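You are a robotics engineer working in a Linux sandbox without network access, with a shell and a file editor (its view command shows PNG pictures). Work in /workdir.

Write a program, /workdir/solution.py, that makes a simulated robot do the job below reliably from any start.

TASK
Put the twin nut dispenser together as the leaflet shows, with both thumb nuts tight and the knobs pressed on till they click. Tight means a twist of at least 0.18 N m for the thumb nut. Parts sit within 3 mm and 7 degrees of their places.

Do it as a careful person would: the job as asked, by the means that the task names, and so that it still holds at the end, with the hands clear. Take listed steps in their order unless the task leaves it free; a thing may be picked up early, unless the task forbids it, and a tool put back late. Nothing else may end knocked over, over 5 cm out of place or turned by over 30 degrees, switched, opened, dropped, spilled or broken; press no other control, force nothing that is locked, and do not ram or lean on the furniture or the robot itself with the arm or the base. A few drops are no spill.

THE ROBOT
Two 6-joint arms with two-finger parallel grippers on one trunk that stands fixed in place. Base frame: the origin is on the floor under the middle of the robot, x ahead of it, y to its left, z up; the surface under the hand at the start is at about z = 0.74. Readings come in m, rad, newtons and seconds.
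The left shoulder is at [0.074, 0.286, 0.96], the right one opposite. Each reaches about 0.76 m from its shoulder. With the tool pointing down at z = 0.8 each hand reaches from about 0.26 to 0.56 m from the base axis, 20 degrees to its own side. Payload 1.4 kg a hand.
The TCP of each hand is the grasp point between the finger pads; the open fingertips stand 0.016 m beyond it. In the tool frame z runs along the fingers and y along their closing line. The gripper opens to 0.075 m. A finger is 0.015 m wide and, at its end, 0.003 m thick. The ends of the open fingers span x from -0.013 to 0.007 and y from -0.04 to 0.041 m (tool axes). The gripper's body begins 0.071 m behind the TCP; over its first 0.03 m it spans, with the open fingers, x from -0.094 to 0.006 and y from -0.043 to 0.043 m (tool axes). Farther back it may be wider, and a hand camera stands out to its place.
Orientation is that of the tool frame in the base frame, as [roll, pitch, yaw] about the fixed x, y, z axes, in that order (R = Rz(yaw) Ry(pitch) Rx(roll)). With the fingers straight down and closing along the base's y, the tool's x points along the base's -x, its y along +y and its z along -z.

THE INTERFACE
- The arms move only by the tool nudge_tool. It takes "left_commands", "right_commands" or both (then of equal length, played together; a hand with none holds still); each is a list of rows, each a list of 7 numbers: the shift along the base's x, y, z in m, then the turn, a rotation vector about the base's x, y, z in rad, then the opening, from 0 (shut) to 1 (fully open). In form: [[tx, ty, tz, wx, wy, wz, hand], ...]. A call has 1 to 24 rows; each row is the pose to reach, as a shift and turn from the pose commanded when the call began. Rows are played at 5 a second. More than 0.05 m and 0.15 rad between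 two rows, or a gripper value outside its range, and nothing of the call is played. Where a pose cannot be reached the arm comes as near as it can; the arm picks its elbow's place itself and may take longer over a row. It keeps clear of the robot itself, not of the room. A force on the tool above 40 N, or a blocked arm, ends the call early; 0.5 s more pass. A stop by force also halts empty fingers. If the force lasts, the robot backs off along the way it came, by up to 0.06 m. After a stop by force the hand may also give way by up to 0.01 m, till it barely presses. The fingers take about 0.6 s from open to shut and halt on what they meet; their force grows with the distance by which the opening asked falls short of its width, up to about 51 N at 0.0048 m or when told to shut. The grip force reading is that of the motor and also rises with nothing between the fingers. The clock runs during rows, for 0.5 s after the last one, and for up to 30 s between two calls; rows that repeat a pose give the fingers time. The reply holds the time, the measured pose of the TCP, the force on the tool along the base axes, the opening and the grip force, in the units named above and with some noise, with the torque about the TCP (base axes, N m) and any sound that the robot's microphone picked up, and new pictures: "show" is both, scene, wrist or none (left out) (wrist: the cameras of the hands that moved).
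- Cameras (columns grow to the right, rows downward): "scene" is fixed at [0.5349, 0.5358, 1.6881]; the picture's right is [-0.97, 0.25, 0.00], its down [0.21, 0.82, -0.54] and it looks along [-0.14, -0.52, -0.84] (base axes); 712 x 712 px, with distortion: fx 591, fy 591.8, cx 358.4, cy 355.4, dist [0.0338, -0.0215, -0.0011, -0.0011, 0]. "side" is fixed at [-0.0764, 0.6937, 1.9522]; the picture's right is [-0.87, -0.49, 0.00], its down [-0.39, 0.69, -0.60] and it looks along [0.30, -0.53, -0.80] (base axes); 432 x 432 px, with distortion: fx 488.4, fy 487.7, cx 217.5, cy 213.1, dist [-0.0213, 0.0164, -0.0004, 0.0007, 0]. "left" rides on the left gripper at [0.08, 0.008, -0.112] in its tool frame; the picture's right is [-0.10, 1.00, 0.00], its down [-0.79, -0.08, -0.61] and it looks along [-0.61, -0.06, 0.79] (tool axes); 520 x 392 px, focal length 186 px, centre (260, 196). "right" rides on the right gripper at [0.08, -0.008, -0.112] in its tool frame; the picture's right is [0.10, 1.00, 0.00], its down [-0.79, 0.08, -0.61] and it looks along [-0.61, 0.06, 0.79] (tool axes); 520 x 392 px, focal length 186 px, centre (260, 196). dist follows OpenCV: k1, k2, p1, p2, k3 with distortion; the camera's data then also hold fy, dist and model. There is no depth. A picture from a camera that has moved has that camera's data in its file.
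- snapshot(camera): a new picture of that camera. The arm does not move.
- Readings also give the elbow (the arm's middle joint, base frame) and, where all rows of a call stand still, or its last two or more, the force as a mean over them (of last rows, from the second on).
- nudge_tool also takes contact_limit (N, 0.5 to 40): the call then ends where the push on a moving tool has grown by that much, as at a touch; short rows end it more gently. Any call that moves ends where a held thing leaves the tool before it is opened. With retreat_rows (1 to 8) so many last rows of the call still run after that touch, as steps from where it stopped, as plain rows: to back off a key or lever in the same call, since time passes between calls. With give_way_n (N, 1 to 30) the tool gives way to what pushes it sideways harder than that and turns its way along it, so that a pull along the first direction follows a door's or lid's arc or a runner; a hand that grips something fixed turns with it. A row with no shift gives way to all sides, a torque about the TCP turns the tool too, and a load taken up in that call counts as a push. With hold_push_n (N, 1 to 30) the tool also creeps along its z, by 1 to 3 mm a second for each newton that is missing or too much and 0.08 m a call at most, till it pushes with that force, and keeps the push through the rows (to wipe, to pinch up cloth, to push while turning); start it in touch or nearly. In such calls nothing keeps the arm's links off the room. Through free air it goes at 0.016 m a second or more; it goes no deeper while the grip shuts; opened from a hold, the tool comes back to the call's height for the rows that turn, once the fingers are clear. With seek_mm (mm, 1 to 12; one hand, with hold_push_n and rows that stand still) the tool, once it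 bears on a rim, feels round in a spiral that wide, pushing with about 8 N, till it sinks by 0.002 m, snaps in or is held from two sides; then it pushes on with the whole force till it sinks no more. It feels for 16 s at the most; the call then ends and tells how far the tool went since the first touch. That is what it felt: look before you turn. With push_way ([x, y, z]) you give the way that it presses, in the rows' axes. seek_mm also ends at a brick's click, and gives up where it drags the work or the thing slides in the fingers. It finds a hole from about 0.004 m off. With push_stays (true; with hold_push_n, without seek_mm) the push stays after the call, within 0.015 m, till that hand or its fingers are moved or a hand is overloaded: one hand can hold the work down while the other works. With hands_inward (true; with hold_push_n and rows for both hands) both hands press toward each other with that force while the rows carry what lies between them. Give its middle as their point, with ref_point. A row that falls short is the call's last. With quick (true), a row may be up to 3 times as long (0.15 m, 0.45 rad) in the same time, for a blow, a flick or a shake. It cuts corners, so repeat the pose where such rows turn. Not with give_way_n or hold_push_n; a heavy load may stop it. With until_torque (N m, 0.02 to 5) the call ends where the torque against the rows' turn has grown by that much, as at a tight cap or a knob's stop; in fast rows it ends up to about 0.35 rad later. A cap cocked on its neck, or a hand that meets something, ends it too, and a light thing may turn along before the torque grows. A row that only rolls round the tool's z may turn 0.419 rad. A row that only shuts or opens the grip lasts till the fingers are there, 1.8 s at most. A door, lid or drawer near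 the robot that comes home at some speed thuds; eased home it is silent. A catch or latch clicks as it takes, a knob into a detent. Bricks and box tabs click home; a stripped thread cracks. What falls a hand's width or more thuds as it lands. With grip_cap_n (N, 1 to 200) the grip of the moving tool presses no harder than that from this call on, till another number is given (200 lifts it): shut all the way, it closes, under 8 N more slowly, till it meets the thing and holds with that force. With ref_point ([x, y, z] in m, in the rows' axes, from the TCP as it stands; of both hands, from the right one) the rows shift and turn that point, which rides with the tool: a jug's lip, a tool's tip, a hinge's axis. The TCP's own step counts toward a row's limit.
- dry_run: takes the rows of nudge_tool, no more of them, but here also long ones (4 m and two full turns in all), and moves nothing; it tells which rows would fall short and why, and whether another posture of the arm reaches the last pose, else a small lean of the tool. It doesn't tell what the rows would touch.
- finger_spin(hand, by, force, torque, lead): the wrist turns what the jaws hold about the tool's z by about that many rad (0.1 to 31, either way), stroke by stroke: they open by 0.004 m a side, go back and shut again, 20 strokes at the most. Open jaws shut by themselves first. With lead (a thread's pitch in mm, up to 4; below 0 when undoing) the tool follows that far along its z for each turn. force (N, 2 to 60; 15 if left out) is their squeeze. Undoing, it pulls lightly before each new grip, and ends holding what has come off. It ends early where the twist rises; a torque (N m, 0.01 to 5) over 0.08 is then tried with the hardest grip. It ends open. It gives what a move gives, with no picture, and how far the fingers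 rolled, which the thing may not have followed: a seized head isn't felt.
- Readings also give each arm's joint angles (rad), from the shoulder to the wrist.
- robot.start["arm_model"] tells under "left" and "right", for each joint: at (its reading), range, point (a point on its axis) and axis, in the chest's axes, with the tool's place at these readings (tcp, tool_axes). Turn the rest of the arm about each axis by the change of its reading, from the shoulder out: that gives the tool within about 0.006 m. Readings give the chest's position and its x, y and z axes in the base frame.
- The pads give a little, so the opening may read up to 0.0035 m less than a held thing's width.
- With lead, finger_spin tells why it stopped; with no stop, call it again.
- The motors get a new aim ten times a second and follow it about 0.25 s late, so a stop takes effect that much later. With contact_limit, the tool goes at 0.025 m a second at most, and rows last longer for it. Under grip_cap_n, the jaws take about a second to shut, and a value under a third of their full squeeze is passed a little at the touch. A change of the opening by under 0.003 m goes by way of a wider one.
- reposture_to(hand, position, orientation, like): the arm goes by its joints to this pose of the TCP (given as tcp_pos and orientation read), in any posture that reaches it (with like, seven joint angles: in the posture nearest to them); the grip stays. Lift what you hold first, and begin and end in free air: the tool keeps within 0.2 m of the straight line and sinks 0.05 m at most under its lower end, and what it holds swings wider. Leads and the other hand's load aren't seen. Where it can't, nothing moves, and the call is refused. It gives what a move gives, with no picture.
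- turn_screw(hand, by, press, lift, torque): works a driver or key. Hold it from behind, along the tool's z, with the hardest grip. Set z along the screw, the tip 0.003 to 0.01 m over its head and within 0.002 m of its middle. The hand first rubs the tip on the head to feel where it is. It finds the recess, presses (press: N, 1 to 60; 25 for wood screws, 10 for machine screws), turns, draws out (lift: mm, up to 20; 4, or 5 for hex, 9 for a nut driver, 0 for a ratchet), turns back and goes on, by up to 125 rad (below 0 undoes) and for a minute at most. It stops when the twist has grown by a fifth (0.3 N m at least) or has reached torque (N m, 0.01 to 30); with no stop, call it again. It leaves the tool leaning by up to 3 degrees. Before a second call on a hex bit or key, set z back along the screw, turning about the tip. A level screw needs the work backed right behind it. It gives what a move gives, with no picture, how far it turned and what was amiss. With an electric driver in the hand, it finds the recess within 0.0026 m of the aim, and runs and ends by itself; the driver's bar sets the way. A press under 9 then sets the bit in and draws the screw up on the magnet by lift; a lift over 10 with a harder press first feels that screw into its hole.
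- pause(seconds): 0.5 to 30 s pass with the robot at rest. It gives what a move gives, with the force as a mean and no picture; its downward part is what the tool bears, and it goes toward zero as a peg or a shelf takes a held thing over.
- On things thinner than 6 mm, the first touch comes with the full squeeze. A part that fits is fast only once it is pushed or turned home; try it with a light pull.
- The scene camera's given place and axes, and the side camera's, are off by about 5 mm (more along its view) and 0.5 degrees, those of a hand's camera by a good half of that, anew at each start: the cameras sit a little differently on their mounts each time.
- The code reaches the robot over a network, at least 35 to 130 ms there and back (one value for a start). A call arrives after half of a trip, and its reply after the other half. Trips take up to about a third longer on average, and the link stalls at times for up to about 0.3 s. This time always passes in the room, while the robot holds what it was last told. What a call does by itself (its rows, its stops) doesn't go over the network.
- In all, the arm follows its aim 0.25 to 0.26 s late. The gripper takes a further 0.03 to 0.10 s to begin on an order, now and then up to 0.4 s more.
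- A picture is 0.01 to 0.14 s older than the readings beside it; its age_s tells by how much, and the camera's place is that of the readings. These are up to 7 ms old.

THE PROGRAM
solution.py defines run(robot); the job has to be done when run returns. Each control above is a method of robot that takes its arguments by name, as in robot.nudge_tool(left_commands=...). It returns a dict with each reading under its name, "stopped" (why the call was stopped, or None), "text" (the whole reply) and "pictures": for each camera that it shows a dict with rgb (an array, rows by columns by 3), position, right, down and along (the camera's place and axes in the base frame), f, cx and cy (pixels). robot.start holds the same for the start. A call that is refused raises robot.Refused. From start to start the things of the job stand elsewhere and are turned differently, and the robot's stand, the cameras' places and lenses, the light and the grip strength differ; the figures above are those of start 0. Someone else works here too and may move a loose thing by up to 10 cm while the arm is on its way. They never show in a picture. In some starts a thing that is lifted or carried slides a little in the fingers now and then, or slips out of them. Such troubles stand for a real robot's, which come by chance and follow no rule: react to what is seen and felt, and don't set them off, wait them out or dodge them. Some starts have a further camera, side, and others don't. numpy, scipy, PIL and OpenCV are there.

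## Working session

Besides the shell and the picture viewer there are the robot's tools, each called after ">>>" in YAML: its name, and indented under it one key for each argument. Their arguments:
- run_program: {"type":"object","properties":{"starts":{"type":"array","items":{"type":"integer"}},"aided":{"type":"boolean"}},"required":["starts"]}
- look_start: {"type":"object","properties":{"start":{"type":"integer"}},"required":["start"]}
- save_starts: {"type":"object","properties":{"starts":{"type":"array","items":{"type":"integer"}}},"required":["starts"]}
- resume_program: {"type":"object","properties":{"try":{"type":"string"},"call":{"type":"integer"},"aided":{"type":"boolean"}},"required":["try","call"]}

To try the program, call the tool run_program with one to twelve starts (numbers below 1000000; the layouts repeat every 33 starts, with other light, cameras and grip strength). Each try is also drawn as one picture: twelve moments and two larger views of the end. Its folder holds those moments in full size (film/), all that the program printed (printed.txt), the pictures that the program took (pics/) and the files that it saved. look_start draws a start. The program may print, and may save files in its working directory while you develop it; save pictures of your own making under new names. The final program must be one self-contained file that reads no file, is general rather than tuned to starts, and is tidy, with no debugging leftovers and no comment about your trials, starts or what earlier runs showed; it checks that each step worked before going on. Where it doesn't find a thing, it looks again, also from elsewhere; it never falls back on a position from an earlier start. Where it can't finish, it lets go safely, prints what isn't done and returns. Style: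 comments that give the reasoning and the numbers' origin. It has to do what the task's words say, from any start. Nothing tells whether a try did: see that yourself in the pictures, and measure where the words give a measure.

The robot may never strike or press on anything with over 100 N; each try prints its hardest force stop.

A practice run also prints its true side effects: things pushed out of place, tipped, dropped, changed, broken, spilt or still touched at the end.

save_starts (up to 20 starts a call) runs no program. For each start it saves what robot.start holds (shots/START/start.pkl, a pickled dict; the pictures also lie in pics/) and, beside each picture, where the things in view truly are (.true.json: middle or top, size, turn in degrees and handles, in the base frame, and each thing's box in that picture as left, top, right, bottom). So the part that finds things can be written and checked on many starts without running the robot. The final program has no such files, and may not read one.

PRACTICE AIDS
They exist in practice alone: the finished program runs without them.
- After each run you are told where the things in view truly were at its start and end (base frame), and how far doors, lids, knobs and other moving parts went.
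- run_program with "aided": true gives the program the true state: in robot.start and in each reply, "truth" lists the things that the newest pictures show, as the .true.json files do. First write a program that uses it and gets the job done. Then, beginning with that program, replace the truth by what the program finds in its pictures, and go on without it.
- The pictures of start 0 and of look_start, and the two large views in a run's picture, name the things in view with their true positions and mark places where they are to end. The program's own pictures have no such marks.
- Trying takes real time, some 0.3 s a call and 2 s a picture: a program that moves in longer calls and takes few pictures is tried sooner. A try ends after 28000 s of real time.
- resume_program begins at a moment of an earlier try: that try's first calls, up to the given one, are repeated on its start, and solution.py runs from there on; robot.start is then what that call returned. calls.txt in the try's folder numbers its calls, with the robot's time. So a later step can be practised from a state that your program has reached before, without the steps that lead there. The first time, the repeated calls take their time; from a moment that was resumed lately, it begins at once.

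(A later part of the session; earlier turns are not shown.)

View /workdir/v/a.png

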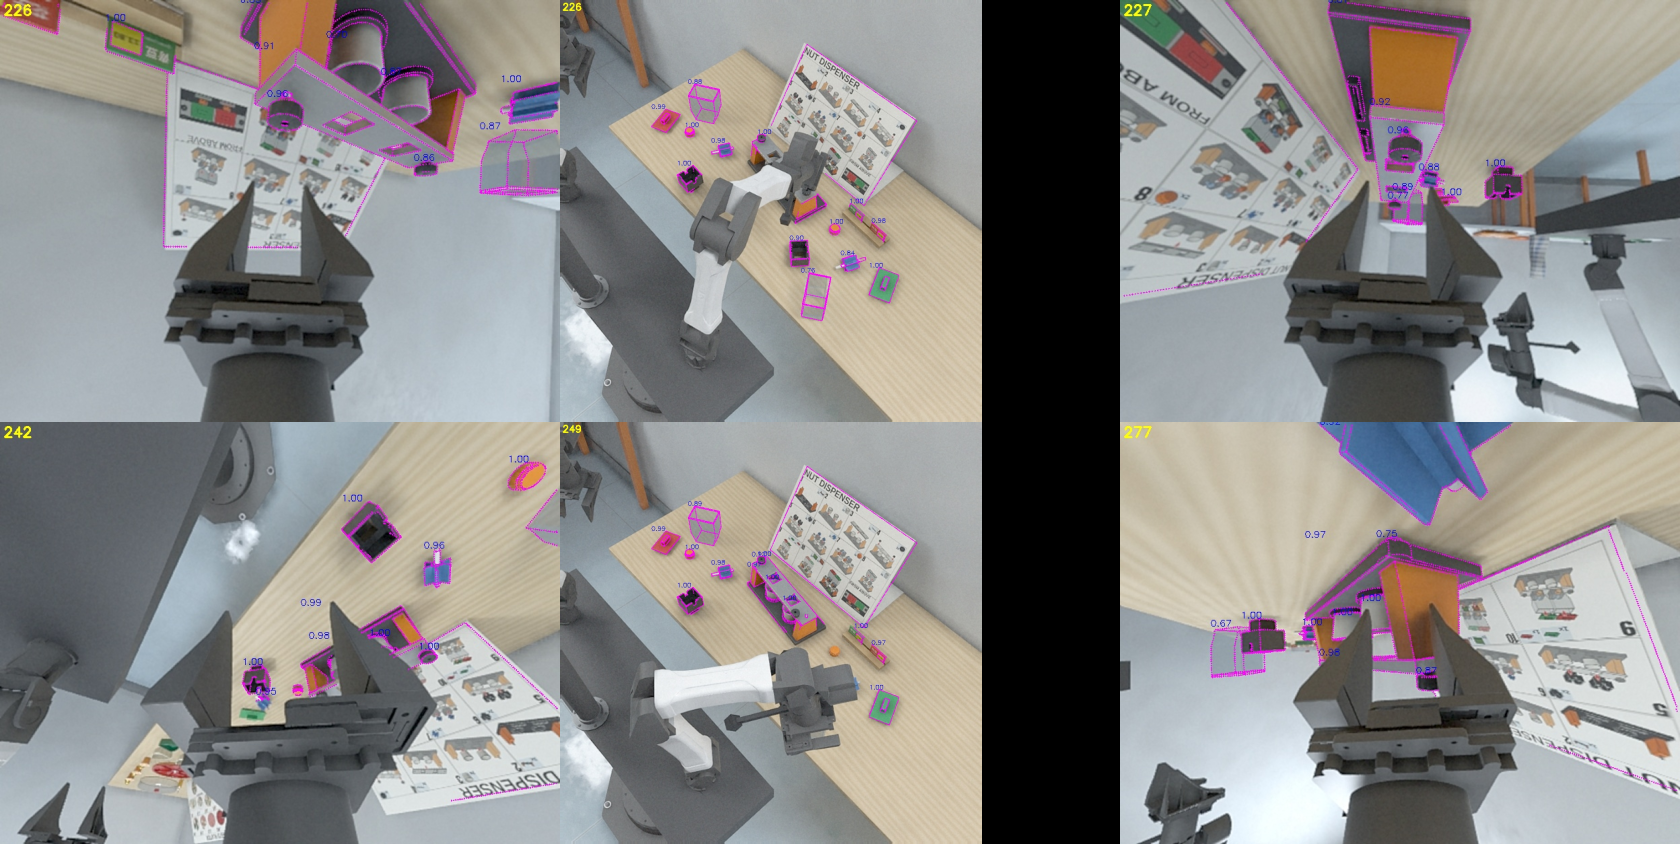

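```bash
cd /workdir; wc -l src/*.py; nproc; cat src/50_plan.py
```

```text
   194 src/10_geom.py
   125 src/20_parts.py
   263 src/25_arm.py
   370 src/30_vision.py
   143 src/35_search.py
   215 src/40_world.py
   331 src/50_plan.py
   195 src/60_motion.py
   108 src/65_eyes.py
   336 src/70_hands.py
   297 src/80_job.py
  2577 total
2


# ------------------------------------------------------------------ keeping clear

def skin(kind, step=0.03):
    """Points all over a part's boxes, a step apart at the most."""
    return np.vstack([np.stack(np.meshgrid(*[np.linspace(a, b, 2 + int((b - a) / step)) for a, b in box]), -1)
                      .reshape(-1, 3) for box in kind.boxes])


def footprint(kind, pose):
    """Points all over a part as it is seen from above."""
    return np.unique(apply(pose, skin(kind, 0.014))[:, :2].round(3), axis=0)


class Room:
    """All that one arm has to keep clear of: the table, the robot, and the bodies but for those left out."""

    def __init__(self, world, arm, without=(), extra=(), other_arm=True):
        self.arm, self.edge = arm, world.table[0]
        placed_kinds = [(b.kind, b.pose()) for b in world.bodies if b not in without and b.root() is not arm]
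        boxes = [(T @ frame(box.mean(1)), np.diff(box)[:, 0] / 2, kind.period == 0)
                 for kind, T in [*placed_kinds, *extra] for box in kind.boxes]
        self.poses, self.halves, self.round = (np.array(x) for x in zip(*boxes))
        self.other = next(a.balls(a.q, a.width) for a in world.arms.values() if a is not arm) if other_arm else None

    def distance(self, points):
        """Distance of each point (last axis x, y, z) from the nearest body or the table."""
        flat = points.reshape(-1, 3)
        least = flat[:, 2] - TABLE
        for T, half, is_round in zip(self.poses, self.halves, self.round):
            extent = abs(T[:3, :3]) @ half + 0.09
            near = np.flatnonzero(np.all(abs(flat - T[:3, 3]) < extent, axis=1))
            if len(near):
                local = (flat[near] - T[:3, 3]) @ T[:3, :3]
                gap = abs(local) - half
                if is_round:
                    gap = np.c_[np.hypot(local[:, 0], local[:, 1]) - half[0], gap[:, 2]]
                outside = np.linalg.norm(np.maximum(gap, 0), axis=1) + np.minimum(gap.max(1), 0)
                least[near] = np.minimum(least[near], outside)
        return least.reshape(points.shape[:-1])

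    def clearance(self, q, width, load=None):
        """Free room round the arm at each of the readings q. load is a held part's kind and pose in the tool."""
        centres, radii = self.arm.balls(q, width)
        if load:
            points = apply(self.arm.tool(q) @ load[1], skin(load[0]))
            centres, radii = np.concatenate([centres, points], 1), np.r_[radii, np.zeros(points.shape[1])]
        free = self.distance(centres)
        for box in TRUNK.reshape(-1, 3, 2) * MM:
            gap = np.maximum(abs(centres - box.mean(1)) - np.diff(box)[:, 0] / 2, 0)
            free = np.minimum(free, np.linalg.norm(gap, axis=2) - 0.01)
        free = (free - radii).min(1)
        if self.other:
            spots, sizes = (x[self.other[1] > 0.011] for x in self.other)
            squares = (centres ** 2).sum(2)[..., None] - 2 * centres @ spots.T + (spots ** 2).sum(1)
            free = np.minimum(free, (np.sqrt(np.maximum(squares, 0)) - sizes - radii[:, None]).min((1, 2)) - 0.015)
        return free


def strain(q, spare):
    """A cost that grows as an arm nears its full reach or a joint's end, and is infinite beyond."""
    margin = np.minimum(q - LIMITS[:, 0], LIMITS[:, 1] - q).min(-1)
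    cost = 1.5 * ramp(spare, 0.05, 0.008) ** 2 + 3 * ramp(spare, 0.008, 0.003) + ramp(margin, 0.3, 0.06) ** 2
    cost += 0.08 * q[..., 5] ** 2 + 0.1 * (q[..., 4] - 1.57) ** 2
    return np.where((spare > 0.003) & (margin > 0.06) & (abs(q[..., 0]) < 1.9), cost, np.inf)


def posture_cost(room, poses, shifts, width):
    """The cost of working at each of the tool poses and at these shifts from them.
    Where nothing else will do, the margin round the links may be used up."""
    q, spare = room.arm.solve(np.array([shifted(poses, shift) for shift in shifts]))
    # A camera that is over the robot's deck does not see the table just beyond it.
    cost = strain(q, spare).max(0) + 2 * (apply(poses, (0.08, 0, -0.112))[:, 0] < TRUNK[0, 1] * MM)
    fit = np.flatnonzero(np.isfinite(cost))
    if len(fit):
        free = room.clearance(q[:, fit].reshape(-1, 6), width).reshape(len(shifts), -1).min(0)
        cost[fit] += np.where(free > -4 * MM, 1.5 * ramp(free, 8 * MM, 0) ** 2 + 6 * ramp(free, MM, -4 * MM), np.inf)
    return cost


def between(a, b, step=0.06):
    return np.linspace(a, b, 2 + int(abs(b - a).max() / step))


def route(room, start, goal, width, load=None):
    """Readings to pass on the way from start to goal: the shortest of some detours that keeps 25 mm clear,
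    or as much as the two ends allow. Also gives by how much it falls short of that."""
    arm = room.arm

    def exits(q):
        T = arm.tool(q)
        back = T[:3, 2]
        ways = [EZ, -back, (EZ - back) * 0.7, -back * (1, 1, 0)] + [0.5 * EZ + EX] * bool(load)
        shifts = [d * way for d in (0.04, 0.09, 0.16) for way in ways]
        near, spare = arm.solve(np.array([shifted(T, shift) for shift in shifts]))
        raised = [q - (0, a, 0, 0, 0, 0) for a in (0.12, 0.25, 0.45)]
        folded = [np.r_[q[0], a, b, c, np.pi / 2, q[5] * k] for a, b, c in ((-0.2, 1.75, 1.1), (-0.6, 2.2, 1.0)) for k in (1, 0)]
        return [q, *near[np.isfinite(strain(near, spare))], *raised, *folded]

    ends = arm.tool(np.array([start, goal]))[:, :3, 3]
    given = room.clearance(np.array([start, goal]), width, load)

    def shortfall(a, b):
        q = between(a, b)
        away = np.linalg.norm(arm.tool(q)[:, None, :3, 3] - ends, axis=2)
        needed = np.minimum(0.025, (given - 2 * MM + 0.2 * away).min(1))
        return max((needed - room.clearance(q, width, load)).max(), 0)

    def length(a, b):
        plain = np.max(abs(b - a) * (1.5, 1.5, 1.2, 1, 1, 1)) + 0.2 * norm(b - a)
        if not load:
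            return plain
        # A part that falls bounces the farther the higher it was, so it is carried low and well inside the table's edge.
        x, _, z = apply(arm.tool(between(a, b, 0.15)) @ load[1], load[0].middle).T
        return plain * (1 + 6 * ramp(x - room.edge - 0.6 * (z - TABLE), 0.06, -0.06).mean())

    outs = [(q, shortfall(start, q)) for q in exits(start)]
    ins = [(q, shortfall(q, goal)) for q in exits(goal)]
    ways = sorted(((length(start, a) + length(a, b) + length(b, goal) + 300 * max(lack_a, lack_b), i, j)
                   for i, (a, lack_a) in enumerate(outs) for j, (b, lack_b) in enumerate(ins)))
    best = np.inf, None, None
    for cost, i, j in ways:
        if cost >= best[0]:
            break
        lacks = [outs[i][1], shortfall(outs[i][0], ins[j][0]), ins[j][1]]
        if cost + 300 * lacks[1] < best[0]:
            best = cost + 300 * lacks[1], [start, outs[i][0], ins[j][0], goal], lacks
    # In a tight spot, the two stations are then moved about at random for as long as that helps.
    _, path, lacks = best
    random = np.random.default_rng(0)
    for trial in range(240):
        if max(lacks) < 3 * MM:
            break
        k = 1 + trial % 2
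        T = nudged(arm.tool(path[k]), random.random() * random.standard_normal(6) * spread(50, 12))
        q, spare = arm.solve(T)
        if np.isfinite(strain(q, spare)):
            both = [shortfall(path[k - 1], q), shortfall(q, path[k + 1])]
            if norm(both) < norm(lacks[k - 1:k + 1]):
                path[k], lacks[k - 1:k + 1] = q, both
    return path[1:], max(lacks)


# ------------------------------------------------------------------ grips

class Grip:
    """A way to hold a part: the fingers close to width round the point (x, y), with their tips at height tip
    (mm; the part lies as rest says). The fingers point by tilt toward yaw, which is across the closing line.
    clumsy is what it costs to put the part into its seat with this grip."""

    def __init__(self, tip, width, tilt, yaw=90, x=0, y=0, gap=10, clumsy=0.0, rest=np.eye(4)):
        lean = tilt * DEG
        below = 9 * np.cos(lean) + (7.4 if tilt > 0 else 3) * abs(np.sin(lean))
        self.T = inverse(rest) @ at(x, y, tip + below) @ hinge(2, yaw * DEG) @ hinge(1, -lean) @ DOWN @ inverse(PINCH)
        self.width, self.opening = width * MM, min((width + 2 * gap) * MM, OPEN)
        self.ajar = min(self.opening, self.width + 0.012)
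        self.tilt, self.cost, self.clumsy = tilt, ((tilt - 12) / 45) ** 2, clumsy


def leaning(first, last, step=6, **how):
    return [Grip(tilt=tilt, **how) for tilt in range(first, last + 1, step)]


LID_GRIPS = leaning(-6, 66, tip=13.5, width=35.2) + leaning(-6, 66, tip=13.5, width=13, yaw=0)
TICKET_GRIPS = (leaning(-30, 66, tip=24, width=54)
                + [g for yaw in (0, 180) for g in leaning(0, 66, tip=28, width=3.4, yaw=yaw, clumsy=0.5)])
GRIPS = {
    # The stand is held by the plate, once that is screwed on.
    STAND: [g for yaw in (0, 180) for g in leaning(-12, 48, tip=POST_TOP - 4, width=54, yaw=yaw)]
    + [g for yaw in (90, -90) for g in leaning(-12, 48, tip=POST_TOP, width=62.4, yaw=yaw)],
    CUP: leaning(-6, 60, tip=27, width=54),
    # With a finger in each square hole, the plate hangs in balance and the camera sees both studs.
    PLATE: leaning(-6, 54, tip=2, width=62.4) + leaning(-6, 48, tip=2, width=54, yaw=0, clumsy=5),
    NUT: leaning(0, 54, tip=3.5, width=24.6),
    HOUSING: leaning(-6, 66, tip=44, width=58) + leaning(48, 60, tip=46, width=58, y=-14, clumsy=1)
    + [g for x in (-16, 16) for g in leaning(-6, 66, tip=44, width=48, yaw=0, x=x, clumsy=1)],
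    # By the two upper vanes: the lower ones leave the fingers no room in the housing.
    WHEEL: leaning(-6, 54, tip=7, width=21.7, gap=8) + leaning(-6, 54, tip=7, width=21.7, gap=8, yaw=-90),
    # Unless the tool leans well over, the knob hides from the camera the shaft that it has to go on.
    KNOB: leaning(-30, 12, tip=3.5, width=28.5, clumsy=5) + leaning(18, 18, tip=3.5, width=28.5, clumsy=0.8)
    + leaning(24, 54, tip=3.5, width=28.5),
    # From a tool that leans far over, the camera no longer has the hopper's foot in view.
    HOPPER: leaning(-6, 48, tip=88, width=55.3, yaw=0) + leaning(54, 54, tip=88, width=55.3, yaw=0, clumsy=2)
    + leaning(60, 78, tip=88, width=55.3, yaw=0, clumsy=8)
    + [g for x in (-41.5, 41.5) for first, last, clumsy in ((-6, 48, 0.5), (54, 66, 8))
       for g in leaning(first, last, tip=88, width=2.5, x=x, gap=12, clumsy=clumsy)],
    RED_LID: LID_GRIPS, GREEN_LID: LID_GRIPS, RED_TICKET: TICKET_GRIPS, GREEN_TICKET: TICKET_GRIPS}
# Held by its near end, a hopper reaches farthest.
RAKE_GRIPS = leaning(30, 72, tip=88, width=55.3, yaw=0, x=-26)
# Grips (tip, width, y) for each way of lying toppled, from either side. A hopper on its broad side is taken by a wall.
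RESCUES = {kind: [g for rest, (tip, width, y) in zip(TOPPLED[kind], places) for yaw in (90, -90) if width
                  for g in leaning(-54, 54, 12, tip=tip, width=width, y=y, yaw=yaw, rest=rest, clumsy=12)]
           for kind, places in {CUP: [(15, 53, -12), (24, 47.5, 0)], NUT: [(3.5, 24.6, -1.7), (3.5, 24.6, -2.5), (1.5, 24.6, 0)],
                                KNOB: [(5, 28.5, 3), (5, 28.5, 0)], HOUSING: [(14, 58, -13), (19, 48, -5), (22, 58, 0)],
                                HOPPER: [(0, 0, 0), (55, 55.3, -25)], RED_TICKET: [(-0.5, 54, -9), (-0.5, 54, 9)],
                                GREEN_TICKET: [(-0.5, 54, -9), (-0.5, 54, 9)]}.items()}


def likenesses(kind):
    """The turns about its z that leave a part as it was."""
    return hinge(2, np.arange(0, 2 * np.pi - 0.01, kind.period or 15 * DEG))


def grip_costs(room, grips, poses, shifts, release):
    """For each grip, the cost of holding a part at the best of these like poses and at shifts from it, and that pose."""
    costs = np.full((len(grips), len(poses)), np.inf)
    widths = np.array([g.ajar if release else g.opening for g in grips])
    for width in set(widths):
        rows = np.flatnonzero(widths == width)
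        tools = np.array([poses @ grips[k].T for k in rows])
        costs[rows] = posture_cost(room, tools.reshape(-1, 4, 4), [0 * EZ, *shifts], width).reshape(len(rows), -1)
    return costs.min(1), poses[costs.argmin(1)]


# ------------------------------------------------------------------ carrying

HOVER = 0.018


class Seat:
    """Where a part belongs on its support, and how far (mm) it travels there after it could first touch.
    The support is a body, the seat of one, or None for the table, over which the part may have to be drawn by drag."""

    def __init__(self, kind, support, local, entry=0, drag=None):
        self.kind, self.support, self.local, self.entry, self.drag, self.body = kind, support, local, entry * MM, drag, None

    @property
    def parent(self):
        return getattr(self.support, "body", None) or self.support

    def pose(self):
        return self.parent.pose() @ self.local if self.parent else self.local

    def shifts(self):
        """Where else the hand has to be able to take the part."""
        if self.parent:
            return [(self.entry + HOVER) * self.pose()[:3, 2]]
        return [0.035 * EZ] + ([] if self.drag is None else [self.drag / 2, self.drag])

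    def offset(self, body):
        return step_of(inverse(self.pose()) @ body.pose())

    def tilt(self, body):
        """How far the body leans out of true; a wheel may turn on its shaft."""
        return norm(self.offset(body)[[3, 5] if self.kind is WHEEL else [3, 4]])


def free_spots(world, others, shape, taboo):
    """Places on the table, spread before the two arms, where a footprint has room between the others (a tree of points).
    taboo is a point and a distance to keep from it."""
    x0, x1, y0, y1 = world.table
    front = max(x0, 0.19) - shape[:, 0].min() + 0.015
    grid = np.mgrid[front:0.6:0.015, max(y0 + 0.1, -0.6):min(y1 - 0.1, 0.6):0.015].reshape(2, -1).T
    points = grid[:, None] + shape
    free = others.query(points, distance_upper_bound=0.06)[0].min(1)
    if taboo:
        free = np.minimum(free, np.linalg.norm(points - taboo[0][:2], axis=2).min(1) - taboo[1])
    spots = []
    for wish in (0.36, 0), (0.27, 0), (0.36, 0.16), (0.36, -0.16), (0.42, 0.35), (0.42, -0.35), (0.52, 0.2), (0.52, -0.2):
        cost = np.linalg.norm(grid - wish, axis=1) / 0.1 + 2 * ramp(free, 0.06, 0.014) + 99 * (free < 0.014)
        if cost.min() < 9 and all(norm(grid[cost.argmin()] - spot) > 0.04 for spot in spots):
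            spots.append(grid[cost.argmin()])
    return spots


class Carriage:
    """Plans how a part gets to its seat: by which arm and grip, and where it is put down to be taken anew."""

    def __init__(self, world, body, shunned=(), grips=None):
        self.world, self.body, self.place = world, body, Seat(body.kind, None, body.pose())
        self.grips = grips or GRIPS[body.kind] + RESCUES.get(body.kind, []) * body.fallen
        self.holds = [(arm, grip) for arm in world.arms.values() for grip in self.grips]
        self.own = np.array([grip.cost + 0.4 * shunned.count((body, arm, grip)) for arm, grip in self.holds])
        self.taking, self.here = self.suppose().costs(self.place)

    def suppose(self, without=(), extra=()):
        """From now on the costs are those without some bodies, and with extra shapes."""
        self.rooms = [Room(self.world, arm, [self.body, *without], extra, other_arm=False) for arm in self.world.arms.values()]
        return self

    def costs(self, seat):
        """For each hold, the cost of taking the part from a seat or bringing it there, and its best like pose."""
        pose, kind = seat.pose(), self.body.kind
        tables = [grip_costs(room, self.grips, pose @ likenesses(kind), seat.shifts(), bool(seat.parent)) for room in self.rooms]
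        costs, poses = (np.concatenate(column) for column in zip(*tables))
        if seat.parent:
            costs += [grip.clumsy for _, grip in self.holds]
        elif pose[2, 2] < 0.9 and seat is not self.place:
            costs += 1
        if any(norm(b.middle() - apply(pose, kind.middle)) < 0.012 for b in self.world.bodies if b is not self.body):
            costs += np.inf
        return costs, poses

    def ease(self, *seats):
        return sum(self.costs(seat)[0].min() for seat in seats)

    def direct(self, seat):
        return (self.taking + self.own + self.costs(seat)[0]).min()

    def stations(self, taboo=None, toppled=False):
        """Seats on the table; a part that has fallen may have to be turned over in steps."""
        kind, seats = self.body.kind, []
        others = KDTree(np.vstack([footprint(b.kind, b.pose()) for b in self.world.bodies if b is not self.body]))
        for rest in rests(kind, toppled):
            period = kind.period if abs(rest[2, 2]) > 0.9 else 2 * np.pi
            for T in hinge(2, np.arange(0, period - 0.01 if period else 0.1, 30 * DEG)) @ rest:
                spots = free_spots(self.world, others, footprint(kind, T), taboo)
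                seats += [Seat(kind, None, shifted(T, (x, y, TABLE))) for x, y in spots[:8 if rest[2, 2] > 0.9 else 3]]
        return seats

    def first_leg(self, goals, detour=np.inf, pockets=()):
        """The first leg of the best way to one of the goals: its cost, arm and grip, the like pose to take the part
        at, the one to bring it to, and that seat. detour is the cost of putting it down at a station on the way."""
        seats, tables = list(goals), [self.costs(seat) for seat in goals]
        costs = np.array([table[0] for table in tables])
        # Of several goals, those are better that leave more ways to take the part again.
        onward = np.minimum(costs, 3).mean(1)
        onward -= onward.min()
        # A part that is taken up from its side hangs badly in the fingers, so it had better be stood up first.
        rash = 12 * self.body.toppled()
        if (self.taking + self.own + costs).min() + rash > detour + 0.5 and np.isfinite(self.taking).any():
            seats += [*pockets, *self.stations(toppled=self.body.toppled())]
            tables += [self.costs(seat) for seat in seats[len(goals):]]
            costs, onward = np.array([table[0] for table in tables]), np.r_[onward, [np.inf] * (len(seats) - len(goals))]
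            for _ in range(3):
                onward = np.minimum(onward, detour + (costs + self.own + (costs + onward[:, None]).min(0)).min(1))
        total = self.taking + self.own + costs + onward[:, None]
        total[:len(goals)] += rash
        i, k = np.unravel_index(total.argmin(), total.shape)
        return total[i, k], *self.holds[k], self.here[k], tables[i][1][k], seats[i]
```

```bash
cd /workdir; cat src/40_world.py
```

```text
# ------------------------------------------------------------------ the robot's picture of the room

# Large things first: what they explain of a picture is not mistaken for a smaller one.
KIT = [STAND, LEAFLET, PLATE, RED_LID, GREEN_LID, HOUSING, HOUSING, WHEEL, WHEEL, HOPPER, HOPPER, RACK, CUP, CUP,
       KNOB, KNOB, NUT, NUT]
# These run along the table, to within so many degrees.
FACING = {LEAFLET: 0, STAND: 49, RACK: 49}
# These are modelled only well enough to keep clear of them.
SCENERY = LEAFLET, RACK


class World:
    LOST, SURE = 0.22, 0.62

    def __init__(self, start):
        self.belief = Belief()
        self.arms = {name: self.belief.add(Arm(name, start), Arm.PRIOR) for name in ("left", "right")}
        for arm in self.arms.values():
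            self.drift(arm, np.inf)
        self.cameras, self.woods, self.table = {}, {}, None
        self.kit = [self.belief.add(Body(kind, np.eye(4)), np.zeros(6)) for kind in KIT]
        self.stand, self.rack = self.of(STAND)[0], self.of(RACK)[0]
        for kind, x in (GREEN_TICKET, -43), (RED_TICKET, 43):
            self.kit.append(self.belief.add(Body(kind, at(x, 0, 8), self.rack), spread((3, 1, 0.3), (2, 0.2, 1.5))))

    @property
    def bodies(self):
        """Those whose place is known."""
        return [body for body in self.kit if body.root().trust]

    def of(self, kind):
        return [body for body in self.kit if body.kind is kind]

    def missing(self, trust=0):
        return [body for body in self.kit if not body.parent and body.trust <= trust]

    def drift(self, arm, way):
        """After the tool has gone this way (m), less is known of its wobble."""
        kept = np.exp(-way / 0.15)
        slot = slice(arm.slot.start + 15, arm.slot.stop)
        P = self.belief.P
        P[slot] *= kept
        P[:, slot] *= kept
        P[slot, slot] += np.diag(Arm.WOBBLE ** 2 * (1 - kept ** 2))
        arm.errors[15:] *= kept

    def read(self, reply):
        for arm in self.arms.values():
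            before = arm.told
            arm.read(reply)
            step = difference(arm.told, before)
            self.drift(arm, norm(step[:3]) + 0.2 * norm(step[3:]))

    def lay(self, body, pose, shift, turn):
        """The body lies on the table at about this pose (mm, degrees)."""
        body.parent, body.local = None, pose
        self.belief.forget(body, spread((shift, shift, 0.2), (0.1, 0.1, turn)), frame(body.middle()))

    def mislay(self, body):
        """The body has fallen, somewhere near its last place."""
        self.lay(body, planar(*body.middle()[:2], TABLE + body.kind.rest, 0), 30, 0)
        body.trust, body.fallen = 0, True

    def refute(self, body):
        """The body is not where it seemed to be."""
        body.refuted.append(body.middle())
        body.trust = 0
        if body.parent:
            self.mislay(body)

    def take(self, arm, body, grip):
        """The body is between the pads now, and has squared itself to them."""
        tool = arm.pose()
        self.belief.attach(body, arm, body.pose())
        self.belief.loosen(body, spread((0.5, 5, 0.3), (4, 1, 8)), tool)
        self.belief.impose(body, tool @ inverse(grip.T), spread((np.inf, 0.8, np.inf), (1, np.inf, 1)), tool)
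        arm.held, arm.grip, arm.target = body, grip, None

    def stir(self, body, size=1.0):
        """The body may have slid: between the pads, in its seat or on the table."""
        if isinstance(body.parent, Arm):
            # It slides where its weight or a seat pushes it, and swings about the line between the pads.
            pinch = body.parent.pose() @ PINCH
            self.belief.loosen(body, size * spread(0.5, (2, 9, 2)), pinch)
            self.belief.loosen(body, np.sqrt(size) * spread((0, 0, 5), 0), frame(pinch[:3, 3]))
            self.belief.loosen(body, size * spread((0, 0, 2), 0))
        elif body.parent:
            self.belief.loosen(body, size * spread(3.5, 4))
        else:
            turn = min(10, 0.4 / body.kind.radius)
            self.belief.loosen(body, size * spread((8, 8, 0), (0, 0, turn)), frame(body.middle()))

    def view(self, name, picture):
        view, arm = View(picture), self.arms.get(name)
        if name not in self.cameras:
            # How far the cameras sit from their told places is given with the robot's description.
            mount = Node(inverse(arm.told) @ view.T, arm) if arm else Node(view.T)
            self.cameras[name] = self.belief.add(mount, spread(2.7, 0.3) if arm else spread((5, 5, 9), 0.5))
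        view.camera = self.cameras[name]
        view.T = view.camera.pose()
        view.blockers = [TRUNK_SHAPE] + [shape for other in self.arms.values() for shape in other.shapes(other is arm)]
        self.woods[name] = view.wood_colour(self.woods.get(name))
        view.classify(self.woods[name])
        return view

    def fit(self, view, fingers=False):
        """Fits the bodies to a view. Gives, for each that it should show, how well it bears the body out and how
        much that counts."""
        shown = [body for body in self.bodies if self.in_view(view, body)]
        fitted, blockers = [body for body in shown if body.kind not in SCENERY], view.blockers
        if fingers:
            meshes = [kind.mesh for kind in FINGERS]
            view.blockers = [s for s in blockers if s[0] not in meshes or norm(s[1][:3, 3] - view.T[:3, 3]) > 0.17]
            fitted += view.camera.parent.fingers()
        fit = Fit(self.belief, view, fitted, [body for body in shown if body not in fitted])
        view.blockers, seen, weight = blockers, {}, {}
        for body in [body for body in shown if body in fit.support]:
            colour, visible = colours(view, body.kind, body.pose(), [b.shape() for b in shown if b is not body])
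            if visible > 0.25:
                seen[body] = fit.support[body] * ramp(colour, 0.1, 0.45)
                weight[body] = 0.6 * ramp(visible, 0.3, 0.8) * ramp(fit.length[body], 0, 120)
        return seen, weight

    def absorb(self, name, picture, watched=(), fingers=False):
        """Takes in a picture. The watched bodies are sought farther off if they do not fit where they were."""
        view = self.view(name, picture)
        seen, weight = self.fit(view, fingers)
        arm = self.arms.get(name)
        slid = [body for body in watched if seen.get(body, 1) < (max(0.6, arm.fitted - 0.12) if arm and body is arm.held else 0.6)]
        for body in slid:
            self.stir(body)
        if slid:
            seen, weight = self.fit(view, fingers)
        if arm and arm.held in slid and seen.get(arm.held, 1) < 0.6:
            # The fit may have caught on an edge that runs beside the true one.
            self.belief.loosen(arm.held, spread(4, 4), frame(arm.held.middle()))
            seen, weight = self.fit(view, fingers)
        if arm:
            arm.fitted = seen.get(arm.held, 0)
        # A picture that fits nothing may be at fault itself.
        if any(quality > Fit.GOOD and body.root() is not view.camera.root() for body, quality in seen.items()):
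            for body in seen:
                judged = self.rack if body.parent is self.rack else body
                if judged.trust and not judged.parent:
                    judged.trust += weight[body] * (seen[body] - judged.trust) * (1 if judged is body else 0.5)
                    judged.trust *= judged.trust > self.LOST
        return view, seen

    @staticmethod
    def in_view(view, body):
        local = apply(inverse(view.T), body.middle())
        size = view.f * body.kind.radius / max(local[2], 0.02)
        return local[2] > -body.kind.radius and size > 6 and view.inside(view.pixels(local), -1.5 * size - 15)

    def with_load(self, body):
        """One shape for a body and all that it carries."""
        parts = [(b.kind, inverse(body.pose()) @ b.pose()) for b in self.kit if b.root() is body]
        if len(parts) == 1:
            return body.kind
        return Kind(body.kind.name, [placed(solid, frame(T[:3, 3] / MM, T[:3, :3])) for kind, T in parts for solid in kind.solids])

    def refit(self, view, bodies):
        fitted = [body for body in self.bodies if body.root() in bodies and body.kind not in SCENERY]
        if fitted:
            Fit(self.belief, view, fitted, [body for body in self.bodies if body not in fitted])

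    def review(self, view, body):
        """Corrects a bare body on the table if a close view shows that it lies otherwise. Tells whether it did."""
        if body.parent or self.with_load(body) is not body.kind or not (body.fallen or body.kind.name in RIVALS):
            return False
        search = Search(view, self.table, [b.shape() for b in self.bodies if b is not body])
        if body.fallen:
            region = np.repeat(body.middle()[:2], 2) + np.tile((-0.03, 0.03), 2)
            quality, pose = search.find(body.kind, region, rests(body.kind, True), most=5)
            wrong = quality > max(Fit.GOOD, search.check(body.kind, body.pose())[0] + 0.06)
        else:
            quality, pose = search.settle(body.kind, body.pose())
            wrong = quality > Fit.GOOD and norm(difference(pose, body.pose()) / spread(40, 50)) > 1
        if wrong:
            self.lay(body, pose, 3, 3)
            self.refit(view, [body])
        return wrong

    def discover(self, view, least):
        """Places the missing bodies that fit the view at least so well, and doubtful ones that fit better elsewhere."""
        if self.table is None:
            self.table = view.table()
        search, found = None, []
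        for body in self.missing(self.SURE):
            if body is not self.stand and not self.stand.trust:
                break
            if body.trust and body.kind in (STAND, LEAFLET):
                continue
            search = search or Search(view, self.table, [b.shape() for b in self.bodies])
            kind, region, limit = self.with_load(body), self.table.copy(), FACING.get(body.kind)
            yaws = None if limit is None else (np.arange(-limit, limit + 1, 7) - 90) * DEG
            (x, y), ways = self.stand.pose()[:2, 3], rests(body.kind, body.fallen)
            if kind is LEAFLET:
                # It stands behind the stand. Its white is that of the wall, so only the wood round it places it.
                quality, pose = Search(view, (-9, 9, -9, 9), search.known).find(
                    kind, (x + 0.06, x + 0.25, y - 0.25, y + 0.25), ways, yaws, most=1)
            else:
                # Farther along the table lies somebody else's work.
                region[2:] = np.clip(region[2:], y - 0.7, y + 0.7) if self.stand.trust else region[2:]
                quality, pose = search.find(kind, region, ways, yaws, refuted=body.refuted)
            # These three have colours and sizes that nothing else has.
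            quality = np.sqrt(quality) if body.kind in FACING else quality
            if quality > max(least, body.trust + 0.2):
                self.lay(body, pose, 12, 6 if kind.period or body.fallen else 0)
                body.trust = quality
                found.append(body)
                search.explain([(kind.mesh, pose)])
        self.refit(view, found)
```

```bash
cd /workdir; cat src/60_motion.py src/65_eyes.py
```

```text
# ------------------------------------------------------------------ moving

# Commands stay inside the joints' ranges, and short of the straight elbow.
COMMANDS = np.maximum(LIMITS[:, 0] + 0.004, (-9, -9, 0.28, -9, -9, -9)), LIMITS[:, 1] - 0.004
# The joints' turn (rad) in one row at the usual speed.
PACE = np.array([0.1, 0.1, 0.13, 0.16, 0.16, 0.16])
# The most that a joint is taken to sag (rad): should the hand be blocked instead, that pushes with about 10 N.
SAG = np.array([0.06, 0.07, 0.07, 0.15, 0.15, 0.15])
SUBSETS = [np.flatnonzero([k >> j & 1 for j in range(6)]) for k in range(1, 64)]


def row_lengths(arm, q, shift, turn):
    """The tool's steps between readings q, in rows that may shift and turn by so much."""
    tools = links(arm.side, q)[5]
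    shifts = np.linalg.norm(np.diff(tools[:, :3, 3], axis=0), axis=1)
    turns = Rotation.from_matrix(tools[1:, :3, :3] @ tools[:-1, :3, :3].transpose(0, 2, 1)).magnitude()
    return np.maximum(shifts / shift, turns / turn)


class Trouble(Exception):
    """A step did not work out."""


class Mover:
    """Moves the arms through readings, and keeps the world's picture up to date."""

    def __init__(self, robot, world):
        self.robot, self.world = robot, world
        self.reply, self.pictures, self.heard = robot.start, dict(robot.start["pictures"]), ""

    def send(self, commands, openings, **options):
        """One call that plays joint commands and openings, both given arm by arm."""
        rows = {arm.name + "_commands": self.rows(arm, commands[arm], openings[arm]).tolist() for arm in commands}
        try:
            self.reply = self.robot.nudge_tool(**rows, **options)
        except self.robot.Refused as refusal:
            raise Trouble("a move was refused (%s)" % refusal)
        self.world.read(self.reply)
        self.pictures = dict(self.reply.get("pictures") or {})
        self.heard += str(self.reply.get("heard", ""))
        for arm in commands:
            arm.command, arm.opening = commands[arm][-1], openings[arm][-1]
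        if self.reply["stopped"] or "out of reach" in self.reply["text"]:
            self.world.read(self.robot.pause(seconds=0.5))
            for arm in commands:
                arm.command, arm.astray = arm.q + arm.sag, True
            raise Trouble(self.reply["stopped"] or "the arm fell short")
        if any(arm.held and not arm.holds() for arm in commands):
            raise Trouble("the fingers are empty")

    @staticmethod
    def rows(arm, commands, openings):
        tools = links(arm.side, np.vstack([arm.command, *commands]))[5]
        steps = np.array([difference(T, tools[0]) for T in tools])
        for before, step in zip(steps, steps[1:]):
            # Past half a turn, the rotation vector has to grow on instead of flipping over.
            if before[3:] @ step[3:] < -4:
                step[3:] *= 1 - 2 * np.pi / norm(step[3:])
        return np.c_[steps[1:], np.clip(np.asarray(openings) / OPEN, 0, 1)]

    def play(self, arm, commands, openings=None, show="none", **options):
        """Plays joint commands, in as many calls as they need."""
        scale = 3 if options.get("quick") else 1
        openings = np.broadcast_to(arm.opening if openings is None else openings, len(commands))
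        commands = np.vstack([arm.command, *np.clip(commands, *COMMANDS)])
        parts = np.ceil(row_lengths(arm, commands, 0.048 * scale, 0.146 * scale) + 1e-9).astype(int)
        commands = np.vstack([np.linspace(a, b, n + 1)[1:] for a, b, n in zip(commands, commands[1:], parts)])
        openings = np.repeat(openings, parts)
        while len(commands):
            # Rotation vectors lie the farther apart the longer they are.
            turns = self.rows(arm, commands[:24], openings[:24])[:, 3:6]
            long = np.linalg.norm(np.diff(turns, axis=0), axis=1) > 0.149 * scale
            count = long.argmax() + 1 if long.any() else len(turns)
            if 8 < count < len(commands) < count + 3:
                count -= 3
            self.send({arm: commands[:count]}, {arm: openings[:count]}, show=show if count == len(commands) else "none", **options)
            commands, openings = commands[count:], openings[count:]

    @staticmethod
    def paced(arm, stations, speed):
        """Readings row by row along straight lines between the stations; speed is a share of the most allowed."""
        fine = np.vstack([between(a, b, 0.02) for a, b in zip(stations, stations[1:])])
        steps = np.maximum(row_lengths(arm, fine, 0.036, 0.105), (abs(np.diff(fine, axis=0)) / PACE).max(1))
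        time = np.r_[0, np.cumsum(steps / speed + 1e-9)]
        # The first and the last row are the shorter, to ease the arm in and out.
        count = int(np.ceil(time[-1] + (time[-1] > 1.5)))
        weights = np.ones(count)
        weights[[0, -1]] = 0.5 if count > 2 else 1
        ticks = np.cumsum(weights) / weights.sum() * time[-1]
        return np.array([np.interp(ticks, time, joint) for joint in fine.T]).T

    @staticmethod
    def led(arm, path):
        """Commands for a path of readings: each joint's leads by its friction, in the way that it has to go."""
        commands, place, ways = [], arm.q.copy(), np.zeros(6)
        for q in path:
            moving = abs(q - place) > 1.5e-3
            ways, place = np.where(moving, np.sign(q - place), ways), np.where(moving, q, place)
            commands.append(place + ways * arm.band + arm.sag + arm.load)
        return np.array(commands)

    @staticmethod
    def learn(arm, ways):
        """A joint that came to rest in free air, going one way, shows its sag plus or minus its friction."""
        for j in np.flatnonzero(ways):
            h = np.array([1, ways[j]])
            miss = np.clip(arm.command[j] - arm.q[j] - arm.sag[j] - ways[j] * arm.band[j], -2 * BAND[j], 2 * BAND[j])
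            # A miss of twice the friction cannot be put down to that: the sag has changed with the posture.
            P = arm.doubt[j] + np.diag([0.12 if abs(miss) < 2 * BAND[j] else 0.5, 0.08]) ** 2 * BAND[j] ** 2
            gain = P @ h / (h @ P @ h + SCATTER[j] ** 2)
            arm.sag[j] = np.clip(arm.sag[j] + gain[0] * miss, -SAG[j], SAG[j])
            arm.band[j] = np.clip(arm.band[j] + gain[1] * miss, 0.5 * BAND[j], 1.8 * BAND[j])
            arm.doubt[j] = P - np.outer(gain, h @ P)

    def follow(self, arm, stations, speed=1.0, free=True, **options):
        path = np.vstack([arm.q, self.paced(arm, [arm.q, *stations], speed)])
        commands = self.led(arm, path[1:])
        # A picture is a little older than the readings, so the arm has to be at rest before it.
        self.play(arm, np.vstack([commands, commands[-1]]) if "show" in options else commands, **options)
        last = path[-1] - path[-2]
        self.learn(arm, free * np.sign(last) * (abs(last) > 1.5e-3))

    def regain(self, arm):
        """Finds the commanded pose again: swung to and fro, the joints trail it by as much one way as the other."""
        middle, lags = np.clip(arm.command, LIMITS[:, 0] + 0.12, LIMITS[:, 1] - 0.12), []
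        for way in 1, -1, 1, -1, 1:
            self.play(arm, middle + way * np.outer((0, 0.02, 0.035), (1, -1, 1, -1, 1, 1)))
            lags.append(arm.command - arm.q)
        arm.command, arm.sag, arm.astray = arm.command - np.mean(lags[1:], 0), np.zeros(6), False

    def line(self, arm, *goals, speed=0.4, **options):
        """Takes the tool straight through true poses."""
        poses = [nudged(a, difference(b, a) * t) for a, b in zip([arm.pose(), *goals], goals) for t in np.linspace(0.2, 1, 5)]
        self.follow(arm, np.clip(arm.solve(np.array(poses))[0], *COMMANDS), speed, **options)

    def steer(self, arm, goal, held, slack, stroke=None, gap=0.0, tries=4):
        """Takes a pose that rides on the tool (held) to within slack of a goal; tells how far from it that was.

        A joint that moves stops a little off its aim, so only those joints move that mend more than they spoil.
        With a stroke (joint turns), it is the end of that stroke that counts, and the pose waits a gap above it."""
        first = None
        for _ in range(tries):
            pose = arm.pose() @ held
            J, M = arm.steering(pose), np.eye(6)
            if stroke is not None:
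                M[:, 2] = -(J @ stroke) / (J @ stroke)[2]
                M[2, 2] = 1
            miss = M @ step_of(inverse(goal) @ pose) - (0, 0, gap, 0, 0, 0)
            first = norm(miss[:3]) if first is None else first
            miss, J = miss / slack, M @ J / slack[:, None]
            best, change = miss @ miss - 0.5, np.zeros(6)
            for joints in SUBSETS:
                A = J[:, joints]
                turn = np.linalg.solve(A.T @ A + np.eye(len(joints)) * 60, -A.T @ miss)
                cost = np.sum((miss + A @ turn) ** 2) + np.sum((A * SCATTER[joints]) ** 2) + 60 * turn @ turn
                if cost < best:
                    best, change = cost, turn @ np.eye(6)[joints]
            if miss @ miss < 1.5 or abs(change).max() < 1.5e-3:
                break
            self.follow(arm, [arm.q + change], 0.3)
        return first

    def travel(self, arm, goal, opening=None, **options):
        """Takes the tool to a true pose, round all that stands in the way."""
        load = (arm.held.kind, arm.held.local) if arm.held else None
        stations, lack = route(Room(self.world, arm), arm.q, arm.solve(goal)[0], max(arm.width, opening or 0), load)
        if lack > 0.018:
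            raise Trouble("no free way for the %s arm" % arm.name)
        # A slower arm cuts its corners less.
        self.follow(arm, stations, 1 - 0.6 * ramp(lack, 0.003, 0.012), openings=opening, **options)

    def withdraw(self, arm, distance=0.045, **options):
        """Takes the open fingers away from what they held, along the clearest line."""
        T, room = arm.pose(), Room(self.world, arm)
        ways = [way / norm(way) for way in (EZ, EZ - T[:3, 2], -T[:3, 2], 0.01 * EZ - T[:3, 2] * (1, 1, 0))]

        def worth(way):
            q, spare = arm.solve(np.array([shifted(T, t * distance * way) for t in (0.2, 0.4, 0.7, 1)]))
            return np.minimum(room.clearance(q, arm.width), 0.01).sum() - 0.02 * min(strain(q, spare).max() / 4, 1)

        self.line(arm, shifted(T, distance * max(ways, key=worth)), speed=0.5, **options)

    def both(self, goals, **options):
        """Takes the two empty hands straight to their goals, high over the table."""
        ends = {arm: angles(arm.side, goal)[0] for arm, goal in zip(self.world.arms.values(), goals)}
        count = max(len(self.paced(arm, [arm.q, q], 1)) for arm, q in ends.items())
        commands = {arm: self.led(arm, np.linspace(arm.q, q, count + 1)[1:]) for arm, q in ends.items()}
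        for rows in np.array_split(np.arange(count), 1 + count // 22):
            self.send({arm: commands[arm][rows] for arm in ends}, {arm: [OPEN] * len(rows) for arm in ends},
                      **(options if rows[-1] == count - 1 else {"show": "none"}))

    def fingers(self, arm, opening, **options):
        self.play(arm, [arm.command], opening, **options)


# ------------------------------------------------------------------ looking

def polar(arm, azimuth, radius, height, tilt):
    """A tool pose in front of an arm's foot; the azimuth (degrees) counts away from the other arm."""
    return (frame(arm.foot * (1, 1, 0)) @ hinge(2, -arm.side * azimuth * DEG) @ frame((radius, 0, height))
            @ hinge(1, -tilt * DEG) @ DOWN)


# From these poses the hands' cameras cover the table, and pass 0.1 m above the tallest part.
SURVEY = [(-45, 0.30, 1.0, 0), (-15, 0.36, 1.02, 12), (10, 0.24, 0.98, -5), (30, 0.36, 1.02, 12), (60, 0.30, 1.0, 0)]
PARK = 35, 0.2, 1.05, 10


class Eyes(Mover):
    def look(self, camera, *watched, fingers=False):
        """Takes in the last reply's picture from this camera, or else a new one."""
        picture = self.pictures.pop(camera, None) or self.robot.snapshot(camera=camera)["pictures"][camera]
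        self.view, seen = self.world.absorb(camera, picture, watched, fingers)
        return seen

    def park(self, *arms):
        for arm in arms:
            if norm(arm.pose()[:3, 3] - polar(arm, *PARK)[:3, 3]) > 0.05:
                self.travel(arm, polar(arm, *PARK))

    def use(self, arm):
        """Gets the other arm out of the way."""
        self.park(*[other for other in self.world.arms.values() if other is not arm])

    def overview(self, least):
        """Searches the pictures of the fixed cameras."""
        for camera in "scene", "side":
            if camera in self.robot.start["pictures"]:
                self.look(camera)
                self.world.discover(self.view, least)

    def tour(self, least, done=lambda: False):
        """Searches the table with both hands' cameras."""
        arms = self.world.arms
        for poses in zip(SURVEY, SURVEY[::-1]):
            if not done():
                self.both([polar(arm, *pose) for arm, pose in zip(arms.values(), poses)], show="wrist")
                for name in arms:
                    self.look(name, fingers=True)
                    self.world.discover(self.view, least)

    def inspect(self, point, least):
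        """Searches round a point of the table from close by."""
        arm = min(self.world.arms.values(), key=lambda a: norm((point - a.foot)[:2]))
        x, y, _ = point - arm.foot
        self.use(arm)
        # The camera looks 37 degrees ahead of the fingers.
        pose = polar(arm, np.clip(-arm.side * np.arctan2(y, x) / DEG, -80, 80), np.clip(np.hypot(x, y) - 0.12, 0.2, 0.44), 0.94, 0)
        room = Room(self.world, arm)
        for rise in 0, 0.05, 0.1:
            if room.clearance(arm.solve(shifted(pose, rise * EZ)[None])[0], OPEN)[0] > 0.03:
                self.travel(arm, shifted(pose, rise * EZ), OPEN, show="wrist")
                self.look(arm.name)
                self.world.discover(self.view, least)
                break

    def survey(self):
        """The first look round: it finds the kit, and shows how the arms and cameras differ from their readings."""
        world = self.world
        self.overview(0.55)
        for name in world.arms:
            self.look(name, fingers=True)
        self.both([polar(arm, *PARK) for arm in world.arms.values()], show="scene")
        self.overview(0.55)
        self.tour(0.55)
        self.locate([world.stand])
        # Only small features tell the stand's front from its back.
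        self.inspect(world.stand.middle(), 0.55)
        world.review(self.view, world.stand)
        self.confirm(world.kit)

    def confirm(self, bodies):
        """Has a close look at those of the bodies that the pictures have not borne out well."""
        for body in bodies:
            if 0 < body.trust < 0.75 and not body.parent and body.kind not in SCENERY:
                self.inspect(body.middle(), 0.55)
                if body.trust:
                    self.world.review(self.view, body)

    def locate(self, bodies, needed=True):
        """Looks until these bodies are found: where they were last, from the fixed cameras, then all over."""
        world = self.world

        def lost():
            return [body.root() for body in bodies if not body.root().trust]

        sought = lost()
        for least in 0.55, 0.42, 0.3:
            for body in lost():
                if body in lost() and body.middle()[2] > TABLE / 2:
                    body.fallen |= least < 0.5
                    self.inspect(body.middle(), least)
            if lost():
                self.park(*world.arms.values())
                self.overview(least)
                self.tour(least, lambda: not lost())
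            if not lost():
                self.confirm(sought)
                sought = lost()
        if needed and lost():
            raise Trouble("cannot find the " + lost()[0].kind.name)
```

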